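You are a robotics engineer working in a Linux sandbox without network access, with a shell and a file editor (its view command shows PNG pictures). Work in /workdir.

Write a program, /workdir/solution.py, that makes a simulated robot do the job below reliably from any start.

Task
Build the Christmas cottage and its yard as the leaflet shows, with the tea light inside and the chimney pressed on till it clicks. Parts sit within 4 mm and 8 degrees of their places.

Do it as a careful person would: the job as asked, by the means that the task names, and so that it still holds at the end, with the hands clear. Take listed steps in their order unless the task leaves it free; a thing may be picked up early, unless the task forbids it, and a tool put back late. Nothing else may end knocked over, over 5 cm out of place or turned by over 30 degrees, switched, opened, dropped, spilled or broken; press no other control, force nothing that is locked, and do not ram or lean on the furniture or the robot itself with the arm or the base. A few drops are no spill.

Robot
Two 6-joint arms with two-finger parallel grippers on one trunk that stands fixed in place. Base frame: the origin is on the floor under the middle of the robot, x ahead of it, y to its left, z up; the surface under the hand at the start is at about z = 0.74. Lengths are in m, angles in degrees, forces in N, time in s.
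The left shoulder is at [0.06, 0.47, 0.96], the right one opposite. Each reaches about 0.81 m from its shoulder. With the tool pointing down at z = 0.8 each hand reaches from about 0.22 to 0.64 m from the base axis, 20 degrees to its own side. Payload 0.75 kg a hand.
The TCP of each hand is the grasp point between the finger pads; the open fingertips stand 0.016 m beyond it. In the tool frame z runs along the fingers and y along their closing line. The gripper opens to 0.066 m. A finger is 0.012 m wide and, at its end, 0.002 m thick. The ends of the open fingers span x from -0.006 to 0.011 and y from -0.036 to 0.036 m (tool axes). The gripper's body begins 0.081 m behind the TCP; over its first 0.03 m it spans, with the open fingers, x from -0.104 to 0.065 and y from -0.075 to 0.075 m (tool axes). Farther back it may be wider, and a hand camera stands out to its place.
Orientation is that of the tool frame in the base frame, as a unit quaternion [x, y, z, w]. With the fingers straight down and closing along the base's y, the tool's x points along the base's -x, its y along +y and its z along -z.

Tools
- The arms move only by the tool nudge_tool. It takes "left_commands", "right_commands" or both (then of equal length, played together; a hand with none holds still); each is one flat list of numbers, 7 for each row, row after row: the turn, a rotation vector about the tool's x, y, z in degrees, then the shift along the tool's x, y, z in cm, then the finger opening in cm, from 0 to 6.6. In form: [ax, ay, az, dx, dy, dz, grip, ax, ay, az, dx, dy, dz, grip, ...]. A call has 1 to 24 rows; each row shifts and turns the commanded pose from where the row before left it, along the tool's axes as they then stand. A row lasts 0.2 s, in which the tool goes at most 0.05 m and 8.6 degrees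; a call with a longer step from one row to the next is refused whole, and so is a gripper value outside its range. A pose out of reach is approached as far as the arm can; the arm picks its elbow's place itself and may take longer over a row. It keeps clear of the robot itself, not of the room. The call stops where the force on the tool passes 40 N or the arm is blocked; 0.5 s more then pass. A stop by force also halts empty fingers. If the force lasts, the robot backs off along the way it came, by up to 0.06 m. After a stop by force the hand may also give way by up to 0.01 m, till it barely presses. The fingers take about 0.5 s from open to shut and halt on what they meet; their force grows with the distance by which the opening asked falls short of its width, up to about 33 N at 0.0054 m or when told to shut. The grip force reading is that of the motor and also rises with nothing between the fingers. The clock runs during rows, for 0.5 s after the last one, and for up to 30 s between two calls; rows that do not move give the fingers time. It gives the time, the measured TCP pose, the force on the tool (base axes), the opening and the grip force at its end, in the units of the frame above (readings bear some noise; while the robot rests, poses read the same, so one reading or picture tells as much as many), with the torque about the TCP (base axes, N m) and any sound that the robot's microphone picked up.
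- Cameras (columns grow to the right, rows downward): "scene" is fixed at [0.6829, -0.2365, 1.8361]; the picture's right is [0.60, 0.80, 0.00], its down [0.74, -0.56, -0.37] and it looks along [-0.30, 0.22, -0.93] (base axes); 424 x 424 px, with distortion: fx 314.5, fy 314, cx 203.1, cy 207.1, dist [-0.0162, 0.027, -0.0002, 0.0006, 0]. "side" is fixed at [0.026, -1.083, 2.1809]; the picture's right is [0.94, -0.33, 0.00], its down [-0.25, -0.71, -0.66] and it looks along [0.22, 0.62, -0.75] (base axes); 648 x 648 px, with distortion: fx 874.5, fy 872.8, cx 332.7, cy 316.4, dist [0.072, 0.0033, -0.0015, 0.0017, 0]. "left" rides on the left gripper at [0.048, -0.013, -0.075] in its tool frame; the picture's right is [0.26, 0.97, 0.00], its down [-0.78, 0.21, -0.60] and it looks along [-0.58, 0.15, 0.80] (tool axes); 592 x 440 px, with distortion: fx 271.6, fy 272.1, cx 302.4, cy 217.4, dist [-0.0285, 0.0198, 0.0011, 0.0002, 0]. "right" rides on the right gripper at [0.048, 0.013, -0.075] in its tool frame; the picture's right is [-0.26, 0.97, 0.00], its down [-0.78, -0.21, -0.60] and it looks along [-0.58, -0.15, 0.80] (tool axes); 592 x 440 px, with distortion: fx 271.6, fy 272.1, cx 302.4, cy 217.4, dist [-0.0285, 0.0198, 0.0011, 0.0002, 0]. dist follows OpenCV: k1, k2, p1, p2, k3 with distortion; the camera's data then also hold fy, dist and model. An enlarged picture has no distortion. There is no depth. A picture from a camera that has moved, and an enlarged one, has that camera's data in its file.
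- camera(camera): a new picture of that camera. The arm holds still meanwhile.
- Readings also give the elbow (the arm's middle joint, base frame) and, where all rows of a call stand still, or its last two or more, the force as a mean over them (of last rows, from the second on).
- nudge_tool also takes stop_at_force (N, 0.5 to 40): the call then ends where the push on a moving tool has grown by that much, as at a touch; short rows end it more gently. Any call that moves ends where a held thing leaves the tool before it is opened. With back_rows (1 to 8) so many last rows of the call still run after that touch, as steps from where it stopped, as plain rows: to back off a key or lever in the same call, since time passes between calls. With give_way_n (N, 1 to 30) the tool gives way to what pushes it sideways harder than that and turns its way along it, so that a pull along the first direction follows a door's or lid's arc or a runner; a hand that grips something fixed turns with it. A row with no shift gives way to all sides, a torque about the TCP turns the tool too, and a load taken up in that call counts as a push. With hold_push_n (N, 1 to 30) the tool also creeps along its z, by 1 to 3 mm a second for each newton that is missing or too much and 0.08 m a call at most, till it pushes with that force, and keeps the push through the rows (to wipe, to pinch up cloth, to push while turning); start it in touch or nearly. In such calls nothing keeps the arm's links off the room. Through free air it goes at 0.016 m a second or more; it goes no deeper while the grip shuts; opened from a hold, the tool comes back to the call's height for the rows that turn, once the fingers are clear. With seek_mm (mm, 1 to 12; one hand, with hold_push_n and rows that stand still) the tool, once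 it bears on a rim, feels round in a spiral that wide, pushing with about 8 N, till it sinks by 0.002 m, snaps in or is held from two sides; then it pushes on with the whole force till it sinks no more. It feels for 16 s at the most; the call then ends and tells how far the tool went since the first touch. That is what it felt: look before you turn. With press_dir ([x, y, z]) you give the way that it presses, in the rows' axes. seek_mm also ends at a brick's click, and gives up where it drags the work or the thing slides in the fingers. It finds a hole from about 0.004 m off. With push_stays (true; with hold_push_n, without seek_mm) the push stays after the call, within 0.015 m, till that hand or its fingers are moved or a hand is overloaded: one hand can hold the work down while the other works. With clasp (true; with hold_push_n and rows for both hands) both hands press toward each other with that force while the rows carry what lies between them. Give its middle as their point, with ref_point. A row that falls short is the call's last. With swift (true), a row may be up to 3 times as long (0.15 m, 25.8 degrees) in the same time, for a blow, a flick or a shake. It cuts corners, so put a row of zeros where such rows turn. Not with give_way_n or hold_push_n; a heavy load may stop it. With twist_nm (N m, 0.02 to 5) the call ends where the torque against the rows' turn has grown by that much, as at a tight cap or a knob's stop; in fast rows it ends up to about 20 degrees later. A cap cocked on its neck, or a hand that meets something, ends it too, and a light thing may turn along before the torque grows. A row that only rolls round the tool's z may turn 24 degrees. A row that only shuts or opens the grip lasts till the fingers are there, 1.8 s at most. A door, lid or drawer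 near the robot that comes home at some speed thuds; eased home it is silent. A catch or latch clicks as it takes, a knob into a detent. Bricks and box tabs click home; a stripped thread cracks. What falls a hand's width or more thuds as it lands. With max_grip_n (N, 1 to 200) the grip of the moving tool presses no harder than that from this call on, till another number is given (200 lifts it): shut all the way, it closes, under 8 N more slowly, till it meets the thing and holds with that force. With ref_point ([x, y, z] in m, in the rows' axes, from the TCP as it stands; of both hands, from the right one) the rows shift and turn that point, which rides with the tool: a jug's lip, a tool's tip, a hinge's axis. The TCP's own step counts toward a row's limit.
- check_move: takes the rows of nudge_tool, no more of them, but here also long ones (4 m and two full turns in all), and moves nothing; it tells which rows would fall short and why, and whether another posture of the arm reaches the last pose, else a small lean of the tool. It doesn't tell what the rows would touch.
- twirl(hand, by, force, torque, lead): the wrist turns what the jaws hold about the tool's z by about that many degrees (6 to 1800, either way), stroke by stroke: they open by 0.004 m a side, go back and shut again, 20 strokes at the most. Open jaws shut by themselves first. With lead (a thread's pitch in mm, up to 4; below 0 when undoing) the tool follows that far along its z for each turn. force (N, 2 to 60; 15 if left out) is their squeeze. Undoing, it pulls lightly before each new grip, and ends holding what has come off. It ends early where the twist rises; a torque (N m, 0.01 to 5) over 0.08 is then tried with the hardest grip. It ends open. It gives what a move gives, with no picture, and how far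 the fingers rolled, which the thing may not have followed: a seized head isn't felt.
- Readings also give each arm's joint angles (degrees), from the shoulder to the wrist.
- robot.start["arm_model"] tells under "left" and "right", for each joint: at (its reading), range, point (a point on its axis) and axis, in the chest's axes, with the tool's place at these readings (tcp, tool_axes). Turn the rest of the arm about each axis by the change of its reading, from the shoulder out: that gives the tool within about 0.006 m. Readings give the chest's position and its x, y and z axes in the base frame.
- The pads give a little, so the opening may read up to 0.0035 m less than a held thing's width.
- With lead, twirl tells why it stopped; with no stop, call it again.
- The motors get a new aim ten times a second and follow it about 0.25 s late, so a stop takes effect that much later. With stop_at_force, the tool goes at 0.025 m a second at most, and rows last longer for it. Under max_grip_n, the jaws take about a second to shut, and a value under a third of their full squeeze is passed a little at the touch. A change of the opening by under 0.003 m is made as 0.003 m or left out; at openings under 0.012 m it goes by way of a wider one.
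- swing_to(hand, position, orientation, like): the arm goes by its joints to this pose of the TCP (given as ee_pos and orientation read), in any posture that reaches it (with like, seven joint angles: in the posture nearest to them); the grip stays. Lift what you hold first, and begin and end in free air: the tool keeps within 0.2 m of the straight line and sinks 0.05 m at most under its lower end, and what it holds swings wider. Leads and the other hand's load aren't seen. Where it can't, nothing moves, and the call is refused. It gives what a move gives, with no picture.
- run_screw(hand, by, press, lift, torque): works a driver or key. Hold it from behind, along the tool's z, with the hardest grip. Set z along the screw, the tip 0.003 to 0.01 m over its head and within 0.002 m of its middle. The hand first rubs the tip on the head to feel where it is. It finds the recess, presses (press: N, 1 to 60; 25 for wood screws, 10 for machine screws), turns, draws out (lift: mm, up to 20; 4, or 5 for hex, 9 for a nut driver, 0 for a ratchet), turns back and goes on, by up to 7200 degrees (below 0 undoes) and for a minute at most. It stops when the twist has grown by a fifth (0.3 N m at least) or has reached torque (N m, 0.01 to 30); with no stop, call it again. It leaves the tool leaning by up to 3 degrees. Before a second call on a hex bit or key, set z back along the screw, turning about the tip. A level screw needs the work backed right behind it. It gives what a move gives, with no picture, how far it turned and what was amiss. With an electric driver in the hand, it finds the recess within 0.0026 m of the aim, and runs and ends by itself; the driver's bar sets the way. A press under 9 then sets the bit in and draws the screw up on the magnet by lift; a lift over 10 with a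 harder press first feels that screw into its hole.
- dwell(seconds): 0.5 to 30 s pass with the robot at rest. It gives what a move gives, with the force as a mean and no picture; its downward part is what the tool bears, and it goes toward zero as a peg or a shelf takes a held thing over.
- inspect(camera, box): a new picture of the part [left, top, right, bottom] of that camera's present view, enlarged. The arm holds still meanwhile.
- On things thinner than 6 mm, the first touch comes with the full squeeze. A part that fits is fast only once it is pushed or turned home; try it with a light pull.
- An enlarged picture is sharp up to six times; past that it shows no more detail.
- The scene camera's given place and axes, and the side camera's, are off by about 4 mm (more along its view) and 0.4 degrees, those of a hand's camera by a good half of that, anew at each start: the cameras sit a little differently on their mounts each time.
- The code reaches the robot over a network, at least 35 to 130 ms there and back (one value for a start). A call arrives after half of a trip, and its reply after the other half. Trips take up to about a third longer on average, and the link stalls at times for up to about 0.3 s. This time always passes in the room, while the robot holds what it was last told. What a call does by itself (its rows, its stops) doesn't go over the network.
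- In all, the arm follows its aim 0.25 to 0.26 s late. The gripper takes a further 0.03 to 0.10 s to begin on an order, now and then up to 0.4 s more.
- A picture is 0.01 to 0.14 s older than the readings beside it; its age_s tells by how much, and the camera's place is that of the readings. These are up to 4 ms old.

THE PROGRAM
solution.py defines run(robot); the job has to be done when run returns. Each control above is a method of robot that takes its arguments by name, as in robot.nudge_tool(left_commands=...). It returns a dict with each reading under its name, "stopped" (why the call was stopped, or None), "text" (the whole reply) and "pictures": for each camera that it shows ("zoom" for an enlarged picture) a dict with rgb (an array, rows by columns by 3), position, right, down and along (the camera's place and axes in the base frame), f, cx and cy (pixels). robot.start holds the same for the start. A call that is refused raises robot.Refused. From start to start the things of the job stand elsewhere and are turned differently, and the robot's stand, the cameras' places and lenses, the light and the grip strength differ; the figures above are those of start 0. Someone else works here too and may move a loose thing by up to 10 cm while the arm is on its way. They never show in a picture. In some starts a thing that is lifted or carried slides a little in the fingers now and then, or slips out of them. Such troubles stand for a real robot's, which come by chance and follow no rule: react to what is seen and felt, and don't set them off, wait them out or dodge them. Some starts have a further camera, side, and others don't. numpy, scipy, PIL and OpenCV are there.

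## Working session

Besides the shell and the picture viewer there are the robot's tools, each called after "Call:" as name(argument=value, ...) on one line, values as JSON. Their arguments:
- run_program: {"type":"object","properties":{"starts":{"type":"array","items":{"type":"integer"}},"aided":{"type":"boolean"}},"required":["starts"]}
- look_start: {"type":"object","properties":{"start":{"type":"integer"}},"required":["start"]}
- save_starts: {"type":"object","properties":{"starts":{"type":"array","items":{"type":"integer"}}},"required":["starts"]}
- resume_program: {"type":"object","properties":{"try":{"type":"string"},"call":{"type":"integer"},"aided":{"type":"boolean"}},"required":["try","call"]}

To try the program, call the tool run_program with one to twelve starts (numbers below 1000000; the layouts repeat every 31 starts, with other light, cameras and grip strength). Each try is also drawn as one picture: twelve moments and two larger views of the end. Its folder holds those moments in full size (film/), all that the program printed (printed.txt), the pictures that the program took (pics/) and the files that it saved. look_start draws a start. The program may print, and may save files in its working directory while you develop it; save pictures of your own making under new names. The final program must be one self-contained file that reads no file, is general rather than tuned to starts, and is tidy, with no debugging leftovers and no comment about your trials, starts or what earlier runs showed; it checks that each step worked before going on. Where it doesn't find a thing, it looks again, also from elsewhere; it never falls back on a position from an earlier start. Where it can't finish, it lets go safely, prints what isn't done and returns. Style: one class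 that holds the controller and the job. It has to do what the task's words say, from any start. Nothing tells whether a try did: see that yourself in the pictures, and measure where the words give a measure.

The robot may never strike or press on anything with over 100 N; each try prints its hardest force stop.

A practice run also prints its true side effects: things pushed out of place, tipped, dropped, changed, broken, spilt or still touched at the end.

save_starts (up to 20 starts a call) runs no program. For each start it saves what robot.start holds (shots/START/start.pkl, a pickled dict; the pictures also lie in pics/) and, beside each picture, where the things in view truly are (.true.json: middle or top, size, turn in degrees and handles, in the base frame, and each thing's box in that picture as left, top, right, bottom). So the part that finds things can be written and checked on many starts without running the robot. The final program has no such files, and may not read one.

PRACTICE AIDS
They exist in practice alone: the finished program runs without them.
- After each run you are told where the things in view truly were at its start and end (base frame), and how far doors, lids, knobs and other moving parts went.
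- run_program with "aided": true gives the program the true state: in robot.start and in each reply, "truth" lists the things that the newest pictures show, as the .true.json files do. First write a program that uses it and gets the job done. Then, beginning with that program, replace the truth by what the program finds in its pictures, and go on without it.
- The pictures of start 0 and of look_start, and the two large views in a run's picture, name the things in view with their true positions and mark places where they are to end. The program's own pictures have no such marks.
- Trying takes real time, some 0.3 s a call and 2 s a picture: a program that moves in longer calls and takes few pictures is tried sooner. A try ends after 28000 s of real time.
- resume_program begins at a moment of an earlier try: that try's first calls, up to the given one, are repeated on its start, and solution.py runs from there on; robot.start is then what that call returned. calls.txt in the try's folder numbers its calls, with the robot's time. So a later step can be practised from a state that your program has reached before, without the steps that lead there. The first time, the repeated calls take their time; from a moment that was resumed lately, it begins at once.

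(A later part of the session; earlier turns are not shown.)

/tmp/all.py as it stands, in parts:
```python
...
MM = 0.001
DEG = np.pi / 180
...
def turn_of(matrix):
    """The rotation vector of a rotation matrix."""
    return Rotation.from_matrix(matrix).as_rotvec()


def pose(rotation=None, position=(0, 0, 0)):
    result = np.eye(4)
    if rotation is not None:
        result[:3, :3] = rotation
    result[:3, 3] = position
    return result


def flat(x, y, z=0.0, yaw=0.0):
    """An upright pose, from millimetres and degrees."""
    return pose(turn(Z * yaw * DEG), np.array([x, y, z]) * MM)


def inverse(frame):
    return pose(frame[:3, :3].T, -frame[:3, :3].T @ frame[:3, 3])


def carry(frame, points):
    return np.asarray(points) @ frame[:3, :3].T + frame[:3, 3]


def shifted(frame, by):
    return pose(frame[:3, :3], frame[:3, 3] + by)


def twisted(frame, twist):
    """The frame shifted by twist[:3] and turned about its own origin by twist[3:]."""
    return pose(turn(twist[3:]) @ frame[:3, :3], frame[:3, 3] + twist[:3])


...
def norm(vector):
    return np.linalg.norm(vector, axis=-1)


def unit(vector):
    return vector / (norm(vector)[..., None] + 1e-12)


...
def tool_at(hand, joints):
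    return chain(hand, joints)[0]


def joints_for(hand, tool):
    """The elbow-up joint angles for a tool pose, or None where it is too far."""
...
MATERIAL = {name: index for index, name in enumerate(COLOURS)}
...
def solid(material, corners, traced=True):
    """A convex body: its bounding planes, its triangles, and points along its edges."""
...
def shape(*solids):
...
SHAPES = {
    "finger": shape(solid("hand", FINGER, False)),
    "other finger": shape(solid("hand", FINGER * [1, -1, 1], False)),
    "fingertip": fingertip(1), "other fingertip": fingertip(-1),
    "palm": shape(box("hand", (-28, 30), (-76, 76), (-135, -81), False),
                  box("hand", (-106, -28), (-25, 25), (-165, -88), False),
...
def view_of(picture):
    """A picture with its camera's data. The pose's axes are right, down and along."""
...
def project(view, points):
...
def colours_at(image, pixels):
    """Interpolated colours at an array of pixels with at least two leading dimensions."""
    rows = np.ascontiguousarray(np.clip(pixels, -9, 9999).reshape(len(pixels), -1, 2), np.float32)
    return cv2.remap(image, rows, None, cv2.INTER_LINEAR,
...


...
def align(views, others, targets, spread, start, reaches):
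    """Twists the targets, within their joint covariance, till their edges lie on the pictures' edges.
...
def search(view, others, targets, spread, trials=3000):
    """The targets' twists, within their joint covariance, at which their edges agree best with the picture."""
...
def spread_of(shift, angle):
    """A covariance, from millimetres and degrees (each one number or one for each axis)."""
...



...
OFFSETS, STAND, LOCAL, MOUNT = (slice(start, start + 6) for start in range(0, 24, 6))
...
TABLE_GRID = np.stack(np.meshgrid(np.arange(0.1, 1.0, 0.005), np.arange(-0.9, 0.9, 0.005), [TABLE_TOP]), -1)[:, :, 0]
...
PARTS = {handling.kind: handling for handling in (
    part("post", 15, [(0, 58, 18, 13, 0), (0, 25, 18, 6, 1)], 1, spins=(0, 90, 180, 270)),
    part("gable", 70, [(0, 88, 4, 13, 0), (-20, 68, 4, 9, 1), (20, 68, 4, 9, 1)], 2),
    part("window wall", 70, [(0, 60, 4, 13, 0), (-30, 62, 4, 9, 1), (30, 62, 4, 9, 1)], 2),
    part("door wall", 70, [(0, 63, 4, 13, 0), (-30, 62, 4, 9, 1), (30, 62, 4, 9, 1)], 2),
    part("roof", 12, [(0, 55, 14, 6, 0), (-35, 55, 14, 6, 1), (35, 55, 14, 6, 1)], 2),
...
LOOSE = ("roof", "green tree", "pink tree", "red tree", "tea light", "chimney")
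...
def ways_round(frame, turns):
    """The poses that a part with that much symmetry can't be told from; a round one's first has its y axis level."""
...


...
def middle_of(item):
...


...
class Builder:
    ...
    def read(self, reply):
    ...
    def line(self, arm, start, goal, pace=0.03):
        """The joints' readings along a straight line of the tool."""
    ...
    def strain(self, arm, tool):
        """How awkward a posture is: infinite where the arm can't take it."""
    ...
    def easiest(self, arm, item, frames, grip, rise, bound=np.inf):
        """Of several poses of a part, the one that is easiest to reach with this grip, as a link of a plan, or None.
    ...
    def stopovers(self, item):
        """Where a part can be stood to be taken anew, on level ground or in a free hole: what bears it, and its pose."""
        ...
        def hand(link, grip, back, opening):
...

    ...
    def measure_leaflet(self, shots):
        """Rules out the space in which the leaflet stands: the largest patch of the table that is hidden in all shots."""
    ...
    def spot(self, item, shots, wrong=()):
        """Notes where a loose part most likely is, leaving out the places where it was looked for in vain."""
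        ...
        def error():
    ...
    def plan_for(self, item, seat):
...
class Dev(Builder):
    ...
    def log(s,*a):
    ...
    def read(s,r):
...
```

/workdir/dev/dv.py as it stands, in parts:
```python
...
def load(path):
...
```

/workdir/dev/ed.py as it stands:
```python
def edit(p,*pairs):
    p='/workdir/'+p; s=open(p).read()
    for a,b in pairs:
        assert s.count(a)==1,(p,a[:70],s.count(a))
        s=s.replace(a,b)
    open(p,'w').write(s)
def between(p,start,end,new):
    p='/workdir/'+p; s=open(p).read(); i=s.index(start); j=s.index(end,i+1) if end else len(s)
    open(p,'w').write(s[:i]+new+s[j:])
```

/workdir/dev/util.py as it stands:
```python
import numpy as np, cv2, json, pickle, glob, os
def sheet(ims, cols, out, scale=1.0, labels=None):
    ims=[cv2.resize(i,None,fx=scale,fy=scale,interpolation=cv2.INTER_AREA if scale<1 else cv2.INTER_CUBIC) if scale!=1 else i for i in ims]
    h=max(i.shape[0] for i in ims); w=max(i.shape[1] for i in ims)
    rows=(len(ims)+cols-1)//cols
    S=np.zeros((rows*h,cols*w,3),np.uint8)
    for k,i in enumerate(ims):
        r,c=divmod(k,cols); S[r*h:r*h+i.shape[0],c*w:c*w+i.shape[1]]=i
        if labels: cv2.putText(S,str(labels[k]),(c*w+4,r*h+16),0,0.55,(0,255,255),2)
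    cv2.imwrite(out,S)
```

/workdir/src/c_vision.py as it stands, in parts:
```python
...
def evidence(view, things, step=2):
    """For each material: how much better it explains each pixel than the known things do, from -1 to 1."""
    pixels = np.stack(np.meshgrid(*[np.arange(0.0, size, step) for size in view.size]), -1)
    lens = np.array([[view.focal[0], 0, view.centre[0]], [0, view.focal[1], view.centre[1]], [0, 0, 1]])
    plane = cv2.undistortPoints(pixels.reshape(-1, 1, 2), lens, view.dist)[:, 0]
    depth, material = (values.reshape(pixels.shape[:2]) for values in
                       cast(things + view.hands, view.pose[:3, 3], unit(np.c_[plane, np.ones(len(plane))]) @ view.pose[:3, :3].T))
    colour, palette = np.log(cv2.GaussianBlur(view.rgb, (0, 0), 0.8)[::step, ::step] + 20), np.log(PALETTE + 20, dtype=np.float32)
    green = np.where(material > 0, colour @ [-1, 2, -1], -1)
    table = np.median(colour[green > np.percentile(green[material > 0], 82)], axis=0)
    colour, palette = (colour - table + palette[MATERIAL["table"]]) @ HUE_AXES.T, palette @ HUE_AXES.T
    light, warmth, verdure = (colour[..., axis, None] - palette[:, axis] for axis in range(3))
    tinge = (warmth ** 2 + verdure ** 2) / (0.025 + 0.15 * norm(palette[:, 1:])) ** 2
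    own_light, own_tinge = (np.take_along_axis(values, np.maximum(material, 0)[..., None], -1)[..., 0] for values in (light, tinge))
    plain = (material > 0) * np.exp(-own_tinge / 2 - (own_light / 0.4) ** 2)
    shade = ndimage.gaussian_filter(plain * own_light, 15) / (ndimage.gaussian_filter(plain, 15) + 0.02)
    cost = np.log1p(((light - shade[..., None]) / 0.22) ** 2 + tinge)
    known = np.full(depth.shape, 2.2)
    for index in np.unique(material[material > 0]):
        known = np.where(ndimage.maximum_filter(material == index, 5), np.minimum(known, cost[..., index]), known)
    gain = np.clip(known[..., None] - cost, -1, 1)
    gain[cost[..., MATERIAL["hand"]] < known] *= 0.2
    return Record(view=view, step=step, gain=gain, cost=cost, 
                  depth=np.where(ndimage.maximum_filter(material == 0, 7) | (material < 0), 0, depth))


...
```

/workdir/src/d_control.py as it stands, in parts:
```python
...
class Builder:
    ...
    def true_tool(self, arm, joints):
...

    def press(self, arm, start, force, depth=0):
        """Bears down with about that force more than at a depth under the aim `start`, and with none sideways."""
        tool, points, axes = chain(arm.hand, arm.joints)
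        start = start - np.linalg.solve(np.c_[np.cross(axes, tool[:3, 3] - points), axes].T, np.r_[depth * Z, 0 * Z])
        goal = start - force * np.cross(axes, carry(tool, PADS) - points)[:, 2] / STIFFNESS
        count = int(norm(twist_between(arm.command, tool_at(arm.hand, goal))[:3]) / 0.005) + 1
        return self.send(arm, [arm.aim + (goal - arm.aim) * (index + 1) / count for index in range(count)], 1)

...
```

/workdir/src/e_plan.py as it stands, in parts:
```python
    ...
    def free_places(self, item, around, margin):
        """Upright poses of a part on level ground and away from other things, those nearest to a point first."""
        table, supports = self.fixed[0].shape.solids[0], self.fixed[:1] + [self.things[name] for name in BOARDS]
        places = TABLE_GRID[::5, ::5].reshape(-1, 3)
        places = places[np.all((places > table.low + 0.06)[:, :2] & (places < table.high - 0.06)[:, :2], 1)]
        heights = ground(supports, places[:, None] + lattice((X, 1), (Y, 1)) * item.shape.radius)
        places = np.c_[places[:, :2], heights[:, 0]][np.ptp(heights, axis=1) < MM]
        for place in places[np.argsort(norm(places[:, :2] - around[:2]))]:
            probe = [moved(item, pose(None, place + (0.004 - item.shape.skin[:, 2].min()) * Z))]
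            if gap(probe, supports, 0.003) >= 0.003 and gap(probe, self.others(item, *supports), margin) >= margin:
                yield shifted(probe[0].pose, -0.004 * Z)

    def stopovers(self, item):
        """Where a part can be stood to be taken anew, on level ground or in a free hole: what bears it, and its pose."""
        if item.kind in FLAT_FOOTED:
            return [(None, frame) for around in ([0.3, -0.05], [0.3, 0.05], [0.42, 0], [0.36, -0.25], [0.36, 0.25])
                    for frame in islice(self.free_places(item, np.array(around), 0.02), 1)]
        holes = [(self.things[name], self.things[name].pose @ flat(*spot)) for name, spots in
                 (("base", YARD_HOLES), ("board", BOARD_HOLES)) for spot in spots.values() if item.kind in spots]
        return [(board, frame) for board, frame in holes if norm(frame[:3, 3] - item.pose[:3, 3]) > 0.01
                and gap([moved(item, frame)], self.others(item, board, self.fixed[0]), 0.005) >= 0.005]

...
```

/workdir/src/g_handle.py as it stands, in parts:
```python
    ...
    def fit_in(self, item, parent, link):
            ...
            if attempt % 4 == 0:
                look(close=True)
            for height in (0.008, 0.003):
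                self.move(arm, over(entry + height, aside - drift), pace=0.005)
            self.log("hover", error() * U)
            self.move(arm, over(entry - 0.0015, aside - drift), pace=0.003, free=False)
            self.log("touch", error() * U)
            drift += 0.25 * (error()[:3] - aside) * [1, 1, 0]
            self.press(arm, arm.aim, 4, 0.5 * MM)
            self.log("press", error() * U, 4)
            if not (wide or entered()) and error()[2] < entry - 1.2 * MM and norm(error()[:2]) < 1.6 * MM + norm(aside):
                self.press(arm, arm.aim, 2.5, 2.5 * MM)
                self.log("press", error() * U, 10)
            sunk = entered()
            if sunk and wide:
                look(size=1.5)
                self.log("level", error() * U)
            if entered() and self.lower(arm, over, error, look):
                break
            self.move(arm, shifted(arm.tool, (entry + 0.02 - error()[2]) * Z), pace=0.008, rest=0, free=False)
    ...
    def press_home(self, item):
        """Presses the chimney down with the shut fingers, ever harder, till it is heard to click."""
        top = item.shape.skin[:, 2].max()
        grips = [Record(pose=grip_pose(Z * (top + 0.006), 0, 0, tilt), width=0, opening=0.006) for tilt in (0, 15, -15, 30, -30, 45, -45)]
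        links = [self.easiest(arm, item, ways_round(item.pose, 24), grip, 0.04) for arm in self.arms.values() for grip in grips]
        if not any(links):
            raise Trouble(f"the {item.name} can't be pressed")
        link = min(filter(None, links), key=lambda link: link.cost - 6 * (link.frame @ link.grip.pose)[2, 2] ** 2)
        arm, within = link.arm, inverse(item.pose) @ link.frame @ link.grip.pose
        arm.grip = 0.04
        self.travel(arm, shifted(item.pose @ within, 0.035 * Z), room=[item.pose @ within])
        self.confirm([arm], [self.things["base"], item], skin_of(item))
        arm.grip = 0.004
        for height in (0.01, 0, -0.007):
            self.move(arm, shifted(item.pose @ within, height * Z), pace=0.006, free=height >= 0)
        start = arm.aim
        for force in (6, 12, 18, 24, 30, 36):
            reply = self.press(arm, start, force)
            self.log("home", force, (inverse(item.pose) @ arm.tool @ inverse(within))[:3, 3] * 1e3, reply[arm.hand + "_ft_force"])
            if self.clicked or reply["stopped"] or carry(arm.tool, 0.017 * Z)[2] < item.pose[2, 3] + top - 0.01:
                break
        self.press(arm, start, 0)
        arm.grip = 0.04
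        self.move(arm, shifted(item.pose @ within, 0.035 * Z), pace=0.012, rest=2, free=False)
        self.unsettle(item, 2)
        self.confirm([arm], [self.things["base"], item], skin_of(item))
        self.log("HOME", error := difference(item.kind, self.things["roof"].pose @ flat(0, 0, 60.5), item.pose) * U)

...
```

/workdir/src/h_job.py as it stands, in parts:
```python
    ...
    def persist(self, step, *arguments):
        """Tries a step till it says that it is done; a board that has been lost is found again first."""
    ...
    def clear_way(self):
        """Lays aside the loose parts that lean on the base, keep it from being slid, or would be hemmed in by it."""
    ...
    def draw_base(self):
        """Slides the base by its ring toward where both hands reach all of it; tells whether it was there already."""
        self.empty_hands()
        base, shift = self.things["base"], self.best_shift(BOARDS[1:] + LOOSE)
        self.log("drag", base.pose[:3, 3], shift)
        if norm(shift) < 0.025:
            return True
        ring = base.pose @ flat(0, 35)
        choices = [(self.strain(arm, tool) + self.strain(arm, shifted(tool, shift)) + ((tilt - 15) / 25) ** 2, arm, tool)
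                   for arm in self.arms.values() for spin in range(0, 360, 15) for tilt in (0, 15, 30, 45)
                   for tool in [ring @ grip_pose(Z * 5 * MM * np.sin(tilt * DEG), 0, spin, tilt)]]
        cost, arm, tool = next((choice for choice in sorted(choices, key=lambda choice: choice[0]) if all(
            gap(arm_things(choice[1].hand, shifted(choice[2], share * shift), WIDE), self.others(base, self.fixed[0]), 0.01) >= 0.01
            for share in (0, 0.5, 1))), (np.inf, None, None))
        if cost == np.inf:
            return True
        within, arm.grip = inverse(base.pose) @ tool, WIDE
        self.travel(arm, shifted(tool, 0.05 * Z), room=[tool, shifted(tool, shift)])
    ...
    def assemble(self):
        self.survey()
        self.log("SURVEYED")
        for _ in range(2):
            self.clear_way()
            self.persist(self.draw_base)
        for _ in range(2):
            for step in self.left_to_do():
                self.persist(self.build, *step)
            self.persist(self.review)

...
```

```bash
cd /workdir/dev && export OMP_NUM_THREADS=1 OPENBLAS_NUM_THREADS=1 && cat > t35.py <<'E'
from dv import *
b=load('../runs/028_start43/cp_post4*'); T=b.things; it=T['tea light']; seat=T['base'].pose@flat(0,35); K=PARTS['tea light']
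print(b.fixed[0].shape.solids[0].low)
tl=lambda g:'%d/r%d'%(round(np.degrees(np.arctan2(-g.pose[2,0],-g.pose[2,2]))),g.rank)
def show(frames,rise):
    return ' | '.join(a.hand[0]+': '+' '.join('%s=%.0f'%(tl(g),l.cost) for g in K.grips if g.rank==0 for l in [b.easiest(a,it,frames,g,rise,12)] if l) for a in b.arms.values())
print('seat',show(ways_round(seat,24),.025))
for _,f in b.stopovers(it): print((f[:3,3]*1e3).round(),show(ways_round(f,12),.04))
for p in ((-50,-55),(0,-55),(50,-55),(-95,0),(95,0),(-90,-60),(90,-60)):
    f=T['base'].pose@flat(*p); print(p,(f[:3,3]*1e3).round(),show(ways_round(f,12),.04))
E
python t35.py
```

```text
[ 0.33 -0.53  0.71]
seat l: 10/r0=1 0/r0=1 -10/r0=0 -20/r0=1 | r: 
[ 400. -125.  758.] l: 30/r0=1 45/r0=1 -45/r0=1 | r: 10/r0=0 20/r0=0 30/r0=0 0/r0=0 -10/r0=0 45/r0=0 -20/r0=0 -30/r0=0 60/r0=1 -45/r0=0 -60/r0=2
[ 400. -125.  758.] l: 30/r0=1 45/r0=1 -45/r0=1 | r: 10/r0=0 20/r0=0 30/r0=0 0/r0=0 -10/r0=0 45/r0=0 -20/r0=0 -30/r0=0 60/r0=1 -45/r0=0 -60/r0=2
[ 425. -125.  758.] l: 45/r0=4 | r: 10/r0=0 20/r0=0 30/r0=0 0/r0=0 -10/r0=0 45/r0=0 -20/r0=0 -30/r0=0 60/r0=1 -45/r0=0 -60/r0=1
[ 400. -200.  758.] l:  | r: 10/r0=0 20/r0=0 30/r0=0 0/r0=0 -10/r0=0 45/r0=0 -20/r0=0 -30/r0=0 60/r0=1 -45/r0=0 -60/r0=1
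[400. 300. 758.] l: 10/r0=0 20/r0=0 30/r0=0 0/r0=0 -10/r0=0 45/r0=0 -20/r0=0 -30/r0=0 60/r0=1 -45/r0=0 -60/r0=1 | r: 
(-50, -55) [375. 122. 760.] l: 10/r0=0 20/r0=0 30/r0=0 0/r0=0 -10/r0=0 45/r0=0 -20/r0=0 -30/r0=0 60/r0=2 -45/r0=0 -60/r0=1 | r: 30/r0=1 45/r0=1 -30/r0=1 -45/r0=0 -60/r0=1
(0, -55) [368.  72. 760.] l: 10/r0=0 20/r0=0 30/r0=0 0/r0=0 -10/r0=0 45/r0=0 -20/r0=0 -30/r0=0 60/r0=2 -45/r0=1 -60/r0=2 | r: 10/r0=2 20/r0=0 30/r0=0 -10/r0=1 45/r0=0 -20/r0=0 -30/r0=0 60/r0=2 -45/r0=1 -60/r0=2
(50, -55) [362.  22. 760.] l: 10/r0=0 20/r0=0 30/r0=0 0/r0=0 -10/r0=0 45/r0=0 -20/r0=0 -30/r0=0 60/r0=2 -45/r0=2 | r: 10/r0=0 20/r0=0 30/r0=0 0/r0=0 -10/r0=0 45/r0=0 -20/r0=0 -30/r0=0 -45/r0=3
(-95, 0) [435. 159. 760.] l: 10/r0=0 20/r0=0 30/r0=1 0/r0=0 -10/r0=0 45/r0=2 -20/r0=0 -30/r0=2 | r: 
(95, 0) [411. -29. 760.] l: 10/r0=2 20/r0=1 30/r0=2 -10/r0=1 -60/r0=4 | r: 10/r0=0 20/r0=0 30/r0=0 0/r0=0 -10/r0=0 45/r0=2 -20/r0=0 -30/r0=1 -45/r0=2 -60/r0=4
(-90, -60) [375. 162. 760.] l: 10/r0=0 20/r0=0 30/r0=0 0/r0=0 -10/r0=0 45/r0=0 -20/r0=0 -30/r0=0 60/r0=2 -45/r0=0 -60/r0=1 | r: 45/r0=3
(90, -60) [352. -17. 760.] l: 10/r0=0 20/r0=0 30/r0=0 0/r0=0 -10/r0=0 45/r0=0 -20/r0=0 -30/r0=0 | r: 10/r0=0 20/r0=0 30/r0=0 0/r0=0 -10/r0=0 45/r0=0 -20/r0=0 -30/r0=0 -45/r0=1
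```

```bash
cd /workdir && export OMP_NUM_THREADS=1 OPENBLAS_NUM_THREADS=1 && python - <<'E'
import sys; sys.path.insert(0,'dev')
from ed import *
edit('src/e_plan.py',
('''        places = TABLE_GRID[::5, ::5].reshape(-1, 3)
        places = places[np.all((places > table.low + 0.06)[:, :2] & (places < table.high - 0.06)[:, :2], 1)]
''','''        places, rim = TABLE_GRID[::4, ::4].reshape(-1, 3), item.shape.radius + margin / 2
        places = places[np.all((places > table.low + rim)[:, :2] & (places < table.high - rim)[:, :2], 1)]
'''),
('''            return [(None, frame) for around in ([0.3, -0.05], [0.3, 0.05], [0.42, 0], [0.36, -0.25], [0.36, 0.25])
                    for frame in islice(self.free_places(item, np.array(around), 0.02), 1)]
''','''            spots = [carry(self.things["base"].pose, -0.06 * Y), [0.3, -0.05], [0.3, 0.05], [0.42, 0], [0.36, -0.25], [0.36, 0.25]]
            return [(None, frame) for around in spots for frame in islice(self.free_places(item, np.array(around), 0.02), 1)]
'''))
E
cd dev; python pl.py '../runs/028_start43/cp_post4*' 'tea light' | tail -1; cd ..; for s in 36 40 33 15; do grep -h "home\|HOME\|force on\|snap" runs/028_start$s/log.txt | cut -c1-200; echo; done
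```

```text
  right set 0 []
[569 936s] home 6 [-2.89 -1.95 -4.89] [2.0, -2.2, 13.0]
[570 937s] home 12 [-4.74 -1.51 -5.23] [5.1, -6.0, 18.1]
[571 939s] home 18 [-9.09 -0.59 -4.9 ] [3.6, -3.4, 24.7]
[572 940s] home 24 [-10.9   -0.37  -5.01] [5.5, -2.0, 33.3]
[573 941s]   reply ['stopped in row 4 (left hand): the force on the tool passed its limit at 41 N (the readings are from after the stop); the commanded pose is now the measured one'] [-1.6, 3.4, 1.3] 
[573 941s] home 30 [-11.    -0.44  -3.82] [-1.6, 3.4, 1.3]
[577 945s] HOME [-0.1   0.06  2.08 -0.04 -0.64 -0.  ]
[584 958s]   reply ['heard: snap']
[584 958s] home 6 [ 1.37  1.18 -5.62] [-0.7, -0.4, 8.9]
[588 961s] HOME [-0.11  0.3   0.89 -0.73 -0.22  0.  ]

[577 988s] home 6 [-1.29  0.53 -5.03] [2.0, 2.7, 10.5]
[578 990s] home 12 [-1.96  3.47 -5.42] [1.1, 2.1, 14.8]
[579 991s] home 18 [-2.68  4.56 -5.62] [2.1, 2.9, 20.3]
[580 993s] home 24 [-3.82  6.8  -5.84] [0.2, 2.4, 26.4]
[581 994s] home 30 [-3.81  8.16 -5.71] [4.0, 9.6, 33.1]
[582 995s]   reply ['stopped in row 3 (right hand): the force on the tool passed its limit at 40 N (the readings are from after the stop); the commanded pose is now the measured one'] [-0.5, 0.6, 0.0]
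[582 995s] home 36 [-3.65  8.34 -4.61] [-1.5, -3.9, 0.8]
[586 999s] HOME [ 0.09 -0.14  1.57  0.17 -0.64  0.  ]
[593 1008s] home 6 [-0.19 -0.21 -5.74] [0.6, -0.4, 11.2]
[594 1009s]   reply ['heard: snap']
[594 1009s] home 12 [-1.31  0.54 -6.69] [2.4, 3.5, 16.0]
[598 1014s] HOME [ 2.12  0.18  0.77 -0.15  1.43 -0.  ]

[577 930s] home 6 [ 0.76  1.57 -5.32] [-4.7, 4.3, 10.2]
[578 931s] home 12 [ 1.66  3.67 -5.8 ] [-0.1, -2.8, 20.6]
[579 932s]   reply ['heard: snap']
[579 932s] home 18 [ 2.16  6.3  -6.55] [2.4, -6.8, 27.7]
[583 937s] HOME [ 0.06  0.2   1.02  0.09 -0.94 -0.  ]

[581 1018s] home 6 [-0.68  0.43 -5.61] [-0.2, 0.3, 9.4]
[582 1020s]   reply ['heard: snap']
[582 1020s] home 12 [ 0.2   0.55 -6.46] [6.2, -5.6, 16.8]
[586 1024s] HOME [ 0.14 -0.29  1.03  0.41  0.15  0.  ]
```

```bash
cd /workdir && export OMP_NUM_THREADS=1 OPENBLAS_NUM_THREADS=1; dev/lr 28 36 575 577 150 | grep see; dev/lr 28 40 584 586 150 | grep see; dev/lr 28 33 581 583 150 | grep see; cd dev; python pl.py '../runs/028_start43/cp_post4*' 'tea light' | grep PLAN; python - <<'E'
from dv import *
for s,n0,n1 in ((36,568,572),(40,576,581),(33,576,579)):
    b=load('../runs/028_start%d/cp_end*'%s)
    M=[m for m in b.moves if n0<=m[7]<=n1]; t0=tool_at(M[0][0],M[0][4])
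    print(s,M[0][0],'q',M[0][4]/DEG,'toolz',t0[:3,2])
    for m in M: print('  daim',(m[3]-M[0][3])/DEG,'dq',(m[4]-M[0][4])/DEG,'tip',(carry(tool_at(m[0],m[4]),.017*Z)-carry(t0,.017*Z))*1e3)
E
```

```text
[577 945s]   see#167 l sur 1.7 base:80/80(0.3) boar:44/44(0.6) rack:113/113(0.8) chim:122/122(1.0) 
[586 999s]   see#169 r sur 2.6 base:283/286(0.3) boar:52/52(0.3) chim:77/77(1.1) 
[583 937s]   see#169 l sur 3.0 base:242/243(0.4) rack:95/95(1.0) chim:78/78(1.1) 
36 left q [ 56.14  35.3   64.04 -14.56  70.07  53.35] toolz [ 0.3  -0.03 -0.95]
  daim [0. 0. 0. 0. 0. 0.] dq [0. 0. 0. 0. 0. 0.] tip [0. 0. 0.]
  daim [0.   0.72 0.5  1.59 0.32 0.  ] dq [-0.11  0.   -0.    0.9   0.18 -0.01] tip [-2.13 -0.37 -0.87]
  daim [0.   1.44 1.01 2.98 0.63 0.  ] dq [-0.29 -0.09  0.1   1.72  0.27 -0.06] tip [-3.53 -0.15 -1.33]
  daim [ 0.    2.16  1.51  4.2   0.94 -0.  ] dq [-0.36 -0.3   0.25  2.81  0.65 -0.1 ] tip [-7.23 -0.12 -1.21]
  daim [ 0.    2.86  2.    5.11  1.22 -0.01] dq [-0.58 -0.45  0.44  3.72  0.59 -0.42] tip [-8.54 -0.04 -1.45]
40 right q [ 54.06  36.53  61.77   1.    65.56 166.01] toolz [ 0.15  0.23 -0.96]
  daim [0. 0. 0. 0. 0. 0.] dq [0. 0. 0. 0. 0. 0.] tip [0. 0. 0.]
  daim [ 0.    0.76  0.54 -0.14  0.56 -0.01] dq [-0.   -0.28  0.5   0.14  0.11 -0.14] tip [-1.79 -1.65 -0.33]
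  daim [ 0.    1.51  1.08 -0.31  1.1  -0.01] dq [ 0.15 -0.39  0.68  0.16  0.51 -0.09] tip [-4.38 -2.45 -0.76]
  daim [ 0.    2.25  1.61 -0.47  1.61 -0.01] dq [ 0.16 -0.58  1.03  0.2   0.46 -0.08] tip [-5.31 -3.27 -0.97]
  daim [ 0.    3.    2.14 -0.64  2.13 -0.02] dq [ 0.28 -0.62  1.05  0.12  0.99 -0.04] tip [-7.18 -4.4  -1.21]
  daim [ 0.    3.74  2.67 -0.76  2.58 -0.02] dq [ 0.32 -0.78  1.29  0.27  0.97 -0.04] tip [-8.43 -4.59 -1.12]
33 left q [ 46.72  35.11  63.76  10.93  71.28 131.31] toolz [-0.01 -0.25 -0.97]
  daim [0. 0. 0. 0. 0. 0.] dq [0. 0. 0. 0. 0. 0.] tip [0. 0. 0.]
  daim [ 0.    0.72  0.51 -1.34  0.34 -0.  ] dq [-0.02 -0.08  0.24 -0.46 -0.03 -0.17] tip [ 0.67  1.92 -0.93]
  daim [ 0.    1.44  1.01 -2.57  0.67 -0.  ] dq [ 0.06 -0.03  0.13 -1.19  0.24 -0.12] tip [ 1.46  3.6  -1.38]
  daim [ 0.    2.16  1.51 -3.61  0.98 -0.  ] dq [ 0.24 -0.23  0.51 -2.15  0.16 -0.14] tip [ 1.72  5.81 -2.12]
```

```bash
cd /workdir && export OMP_NUM_THREADS=1 OPENBLAS_NUM_THREADS=1; python - <<'E'
import sys; sys.path.insert(0,'dev')
from ed import *
edit('src/d_control.py',
('''    def press(self, arm, start, force, depth=0):
        """Bears down with about that force more than at a depth under the aim `start`, and with none sideways."""''',
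'''    def press(self, arm, start, force, shift):
        """Bears down with about that force more than at the aim `start` with a shift, and with none sideways."""'''),
("start = start - np.linalg.solve(np.c_[np.cross(axes, tool[:3, 3] - points), axes].T, np.r_[depth * Z, 0 * Z])",
 "start = start + np.linalg.solve(np.c_[np.cross(axes, tool[:3, 3] - points), axes].T, np.r_[shift, 0 * Z])"))
edit('src/g_handle.py',
("self.press(arm, arm.aim, 4, 0.5 * MM)","self.press(arm, arm.aim, 4, -0.5 * MM * Z)"),
("self.press(arm, arm.aim, 2.5, 2.5 * MM)","self.press(arm, arm.aim, 2.5, -2.5 * MM * Z)"),
('''        start = arm.aim
        for force in (6, 12, 18, 24, 30, 36):
            reply = self.press(arm, start, force)
''','''        start, shift = arm.aim, 0 * Z
        for force in (5, 10, 15, 20, 25, 29):
            shift += (item.pose @ within - arm.tool)[:3, 3] * [1, 1, 0]
            reply = self.press(arm, start, force, shift)
'''),
("self.press(arm, start, 0)","self.press(arm, start, 0, 0 * Z)"))
E
cd dev; cat pl.py | head -5; python - <<'E'
from dv import *
b=load('../runs/028_start43/cp_post4*'); b.plan_for(b.things['tea light'],b.things['base'].pose@flat(0,35))
for s in (7,33,35,36,43,15,32,37,14,40):
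    b=load('../runs/028_start%d/cp_end*'%s); L=[l for l in open('../runs/028_start%d/log.txt'%s) if '] ring' in l]
    for l in L:
        n=int(l[1:].split()[0]); m0=next(m for m in b.moves if m[7]==n); m=next(m for m in b.moves if m[7]>n); a=b.arms[m[0]]
        t0,t1=b.true_tool(a,m0[4]),b.true_tool(a,m[4]); d=(carry(t1,.017*Z)-carry(t0,.017*Z))*1e3
        print(s,m[0][0],l.split()[-1],'SLIP' if m[6] else 'ok  ','d',d.round(1),'in tool',(d@t0[:3,:3]).round(),'turn',(turn_of(t0[:3,:3].T@t1[:3,:3])/DEG).round(1),'tilt %.0f'%np.degrees(np.arccos(-t0[2,2])))
E
```

```text
from dv import *
def why(b,name,parent,spot):
    it=b.things[name]; kind=PARTS[it.kind]; seat=b.things[parent].pose@spot
    print(name,middle_of(it)*1e3,'axis',it.pose[:3,2],'seat',seat[:3,3]*1e3)
    for arm in b.arms.values():
[254 0s] PLAN tea light 5.8s start right 29/r0 0.20 end right 29/r0 0.26 STOP [380.  80. 760.] = 6.2
7 l 46.40 SLIP d [-66.9  10.   -0.1] in tool [ 57. -14. -33.] turn [-0.2 -0.3 -0.2] tilt 30
7 l 46.20 SLIP d [-63.8   9.    0. ] in tool [ 56.   4. -32.] turn [-0.2 -0.1 -0.1] tilt 30
7 l 46.20 ok   d [-88.4   9.    0.1] in tool [ 63. -60. -17.] turn [-0.7 -0.1 -0.2] tilt 15
33 l 46.40 SLIP d [-61.9   1.1  -0. ] in tool [ 53.  -8. -31.] turn [ 0.1 -0.3  0.1] tilt 30
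33 l 46.40 SLIP d [-93.5  -2.6  -0.5] in tool [ 70. -59. -18.] turn [-0.4 -0.6  0.3] tilt 15
33 l 46.40 ok   d [-48.    8.2   0.3] in tool [ 13. -47.  -4.] turn [-0.9 -0.6 -0. ] tilt 16
35 l 46.40 SLIP d [-95.2  18.2  -0.2] in tool [ 94.   0. -25.] turn [-0.1  0.2  0.3] tilt 15
36 l 46.30 SLIP d [-51.3   8.1   0.1] in tool [ 45.  -6. -26.] turn [-0.1 -0.3  0. ] tilt 30
36 l 46.30 SLIP d [-56.1   8.1   0. ] in tool [ 49.  -6. -28.] turn [-0.2 -0.3 -0.4] tilt 30
36 l 46.30 ok   d [-103.6   20.6    0.6] in tool [ 86. -57. -24.] turn [-0.3 -0.5 -0. ] tilt 15
43 l 46.40 SLIP d [-46.2 -13.6   0.2] in tool [ 39. -18. -23.] turn [ 0.1 -0.4 -0. ] tilt 30
43 l 46.40 SLIP d [-112.6  -31.6    0.2] in tool [ 71. -91. -19.] turn [-0.1 -0.   0.4] tilt 15
43 l 46.40 ok   d [-40.6   3.    0.4] in tool [ 18. -36.  -5.] turn [-0.8 -0.2 -0.1] tilt 15
15 l 46.20 ok   d [-116.4   -1.1    0.2] in tool [  -1. -116.    0.] turn [-0.6 -0.1  0.1] tilt 15
32 l 46.30 ok   d [-95.1  -5.7   0.7] in tool [ -1. -95.  -0.] turn [-0.6  0.  -0.2] tilt 15
37 l 46.30 ok   d [-106.4   24.9   -0.6] in tool [ 89. -59. -24.] turn [-0.3 -0.4 -0.7] tilt 16
14 l 46.40 ok   d [-90.9   3.3   1. ] in tool [-46. -78.  11.] turn [-1.3 -0.3 -0. ] tilt 15
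40 r 46.60 ok   d [-60.3   5.4   0.1] in tool [ 42.  42. -11.] turn [ 0.6 -0.5  1. ] tilt 15
```

```bash
cd /workdir && export OMP_NUM_THREADS=1 OPENBLAS_NUM_THREADS=1; python - <<'E'
import sys; sys.path.insert(0,'dev')
from ed import *
edit('src/h_job.py',
('''        ring = base.pose @ flat(0, 35)
        choices = [(self.strain(arm, tool) + self.strain(arm, shifted(tool, shift)) + ((tilt - 15) / 25) ** 2, arm, tool)
''','''        ring = shifted(base.pose @ flat(0, 35), -0.003 * unit(shift))
        choices = [(self.strain(arm, tool) + self.strain(arm, shifted(tool, shift)) + ((tilt - 15) / 25) ** 2
                    + 3 * norm(np.cross(tool[:3, 1], unit(shift))) ** 2, arm, tool)
'''),
('''            self.clear_way()
            self.persist(self.draw_base)
''','''            self.clear_way()
            with suppress(Trouble):
                self.persist(self.draw_base)
'''))
E
cd dev; cat > t36.py <<'E'
# replay of the end of a survey from a run's pictures: time and memory
from dv import *
import resource
b=load('../runs/025_start10/cp_located*'); d='../runs/028_start41/pics/'
def V(n): j=json.load(open(d+n+'.json')); j['rgb']=cv2.imread(d+n+'.png')[...,::-1]; return view_of(j)
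shots=[Record(arm=b.arms['left'],views=[V(n) for n in g],moment=None,camera='left') for g in (('008_scene','009_zoom','010_zoom'),('011_left',),('012_right',),('003_scene','004_zoom','005_zoom'),('016_scene','017_zoom','018_zoom'),('019_left',),('020_right',))]
mem=lambda:resource.getrusage(0).ru_maxrss//1024
print(mem()); t=time.time(); b.fixed=b.fixed[:3]; b.measure_leaflet(shots); print(mem(),time.time()-t)
for n in LOOSE: b.spot(b.things[n],shots); print(n,mem(),'%.0f'%(time.time()-t),middle_of(b.things[n]))
E
python t36.py
```

```text
131
223 0.5717713832855225
roof 341 4 [0.53 0.27 0.79]
green tree 341 9 [ 0.   -0.   -4.95]
pink tree 378 13 [ 0.5  -0.5   0.75]
red tree 378 18 [ 0.   -0.   -4.96]
tea light 404 23 [0.77 0.08 0.75]
chimney 404 27 [0.73 0.22 0.76]
```

```bash
cd /workdir && grep "PIN#" runs/028_start7/log.txt | sed -n 6,7p | cut -c1-200; grep "PIN#" runs/028_start37/log.txt | sed -n 7,8p | cut -c1-200; ls runs/028_start7/see/pin* runs/028_start37/see/pin* | tr '\n' ' '
```

```text
[448 749s] PIN#130 door wall True [434.77 294.3  768.54] tilt 90 0.61/8.30/0.97 0.48/6.03/0.76 0.40/4.66/0.75 0.34/4.41/0.97 0.20/1.84/0.13 0.35/8.30/0.10
[456 763s] PIN#133 roof True [571.34 267.07 792.61] tilt 0 0.50/18.90/0.77 0.30/11.85/0.65 0.22/8.76/0.48 0.21/6.15/0.44 0.12/3.83/0.17 0.35/18.90/0.78
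[463 726s] PIN#137 roof True [501.07 222.18 793.46] tilt 0 0.59/23.65/0.68 0.40/14.94/0.41 0.28/10.02/0.11 0.28/8.96/0.12 0.18/6.80/0.15 0.35/23.65/0.68
[484 764s] PIN#141 roof True [505.8  234.14 793.59] tilt 0 0.71/18.99/0.73 0.43/11.38/0.46 0.34/8.72/0.15 0.24/6.77/0.18 0.25/6.22/0.13 0.35/18.99/0.28
runs/028_start37/see/pin019.jpg runs/028_start37/see/pin022.jpg runs/028_start37/see/pin025.jpg runs/028_start37/see/pin028.jpg runs/028_start37/see/pin034.jpg runs/028_start37/see/pin037.jpg runs/028_start37/see/pin137.jpg runs/028_start37/see/pin141.jpg runs/028_start7/see/pin022.jpg runs/028_start7/see/pin025.jpg runs/028_start7/see/pin028.jpg runs/028_start7/see/pin031.jpg runs/028_start7/see/pin034.jpg runs/028_start7/see/pin130.jpg runs/028_start7/see/pin133.jpg 
```

```bash
cd /workdir && export OMP_NUM_THREADS=1 OPENBLAS_NUM_THREADS=1; python - <<'E'
import sys; sys.path.insert(0,'dev')
from ed import *
edit('src/c_vision.py',('''    return Record(view=view, step=step, gain=gain, cost=cost, 
''','''    return Record(view=view, step=step, gain=gain.astype(np.float16), cost=cost[..., :MATERIAL["table"] + 1].copy(),
'''))
E
cd dev; python t36.py | tail -3
```

```text
red tree 250 18 [ 0.   -0.   -4.96]
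tea light 278 24 [0.77 0.08 0.75]
chimney 278 28 [0.73 0.22 0.76]
```

View /workdir/runs/028_start7/see/pin130.jpg

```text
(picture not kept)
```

```bash
cd /workdir/dev && export OMP_NUM_THREADS=1 OPENBLAS_NUM_THREADS=1; cat > t37.py <<'E'
from dv import *
class Up(pickle.Unpickler):
    def persistent_load(p,k): return SHAPES.get(k)
ims=[]
import re
for s in (7,37):
  L=open('../runs/028_start%d/log.txt'%s).read().split('\n')
  for name in ('gable 2','door wall') if s==7 else ('gable 1','window wall'):
    i=next(i for i,l in enumerate(L) if 'closed '+name in l); k=int(re.search(r'see#(\d+)',L[i-1]).group(1))
    r=Up(open('../runs/028_start%d/see/%03d.pkl'%(s,k),'rb')).load(); v=r.view; v.rgb=cv2.imdecode(v.rgb,1).astype(np.float32); it=r.things[name]
    side=np.sign(carry(inverse(it.pose),v.pose[:3,3])[1])
    g=np.stack(np.meshgrid(np.arange(-55,55,.15),[side*8.5],np.arange(30,-8,-.15),indexing='ij'),-1)[:,0].transpose(1,0,2)*MM
    im=np.clip(colours_at(v.rgb,project(v,carry(it.pose,g)))[...,::-1],0,255).astype(np.uint8).copy()
    for x in range(-50,51,10): cv2.line(im,(int((x+55)/.15),215),(int((x+55)/.15),250),(0,0,255) if x else (0,255,255),1)
    for z in (0,10,20): cv2.line(im,(0,int((30-z)/.15)),(733,int((30-z)/.15)),(0,255,0),1)
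    ims.append(im)
sheet(ims,2,'../v/a.png')
E
python t37.py
```

```text
(no output)
```

View /workdir/v/a.png

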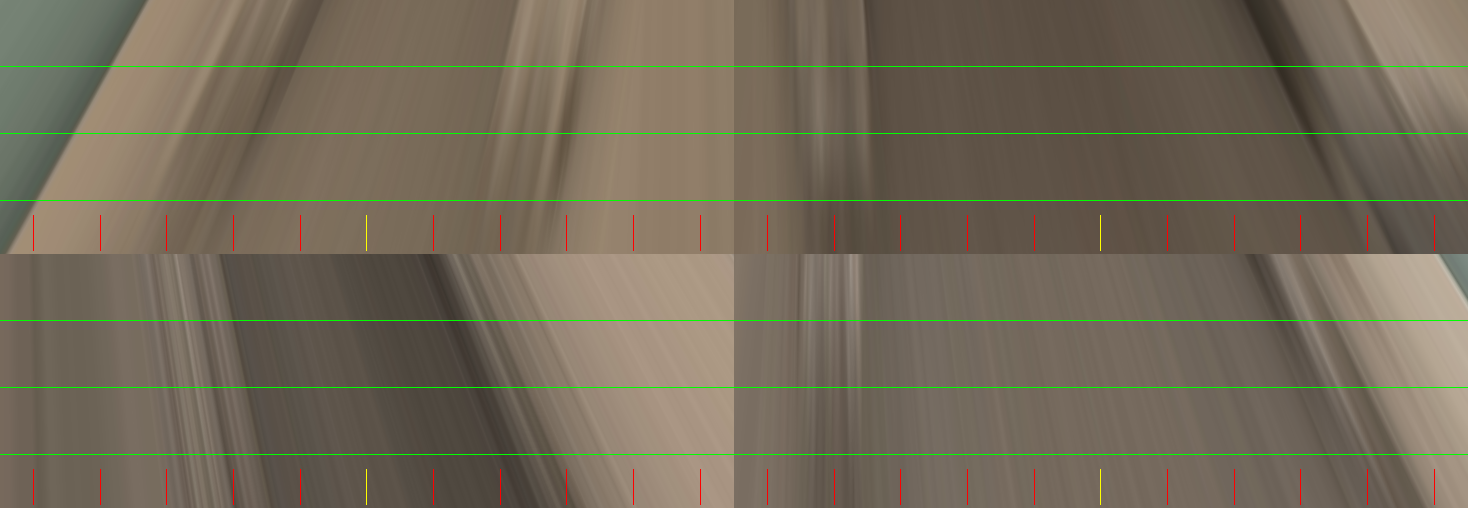

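```bash
cd /workdir/dev && export OMP_NUM_THREADS=1 OPENBLAS_NUM_THREADS=1; ls ../runs/028_start7/pics | awk -F_ '$1>=439 && $1<=452' | grep png | tr '\n' ' '; cat > t38.py <<'E'
from dv import *
b=load('../runs/028_start7/cp_faildoor*'); d='../runs/028_start7/pics/'; rack=b.things['rack']; arm=b.arms['left']; ims=[]
def V(n): j=json.load(open(n[:-4]+'.json')); j['rgb']=cv2.imread(n)[...,::-1]; return view_of(j)
blocks=[solid('pine',[(x+sx*dx+u,y+s*v,z) for u in (-5,5) for v,z in ((2.4,0),(8.4,0),(2.4,12),(8.4,16),(5,16))]) for x,y,dx in ((-65,-50,40),(65,-50,40),(-85,10,24),(-85,85,24)) for sx in (-1,1) for s in (-1,1)]
for f in [f for f in sorted(glob.glob(d+'4[34]*_zoom.png')) if int(f[-12:-9])>438][:2]:
    v=V(f); v.pose=b.true_tool(arm,joints_for('left',v.pose@inverse(arm.lens)))@twisted(arm.lens,arm.error[MOUNT])
    a=align([v],[b.things['door wall'],b.things['roof']]+b.fixed,[rack],spread_of(2,.4),np.zeros(6),(9,5,3)); P=twisted(rack.pose,a.change)
    im=cv2.resize(v.rgb[...,::-1].astype(np.uint8),None,fx=1.5,fy=1.5,interpolation=cv2.INTER_CUBIC)
    for B in blocks:
        for p in project(v,carry(P,B.corners)): cv2.circle(im,tuple(int(round(c)) for c in (p+.5)*1.5-.5),1,(0,255,0),-1)
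    ims.append(im)
sheet([ims[0][:520,380:],ims[1][:660,300:820]],2,'../v/a.png')
E
python t38.py
```

```text
439_zoom.png 440_left.png 441_zoom.png 446_right.png 447_left.png 448_zoom.png 449_zoom.png 
```

View /workdir/v/a.png

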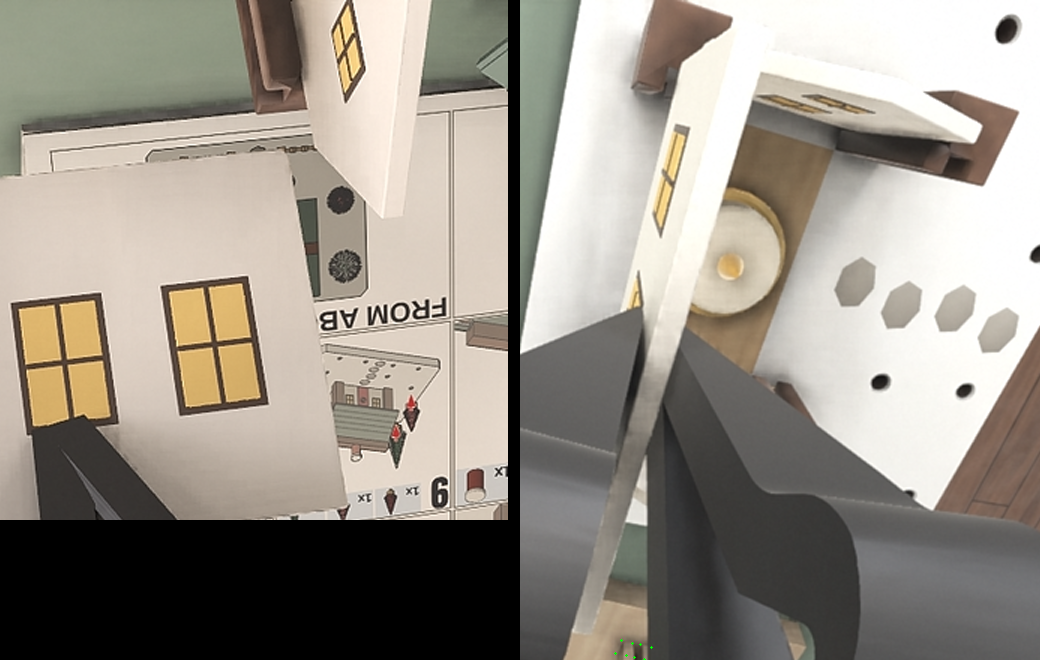

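```bash
cd /workdir/dev && export OMP_NUM_THREADS=1 OPENBLAS_NUM_THREADS=1; N=$(ls ../runs/028_start7/pics | grep scene.png | awk -F_ '$1>439{print $1; exit}'); sed -i "s/^for f in \[f for.*/for f in [f for f in sorted(glob.glob(d+'4*_zoom.png')) if int(f[-12:-9])<$N][-2:]:/; s/^sheet(.*/sheet([ims[0][:480,400:],ims[1][:620,350:800]],2,'..\/v\/a.png')/" t38.py; python t38.py
```

```text
(no output)
```

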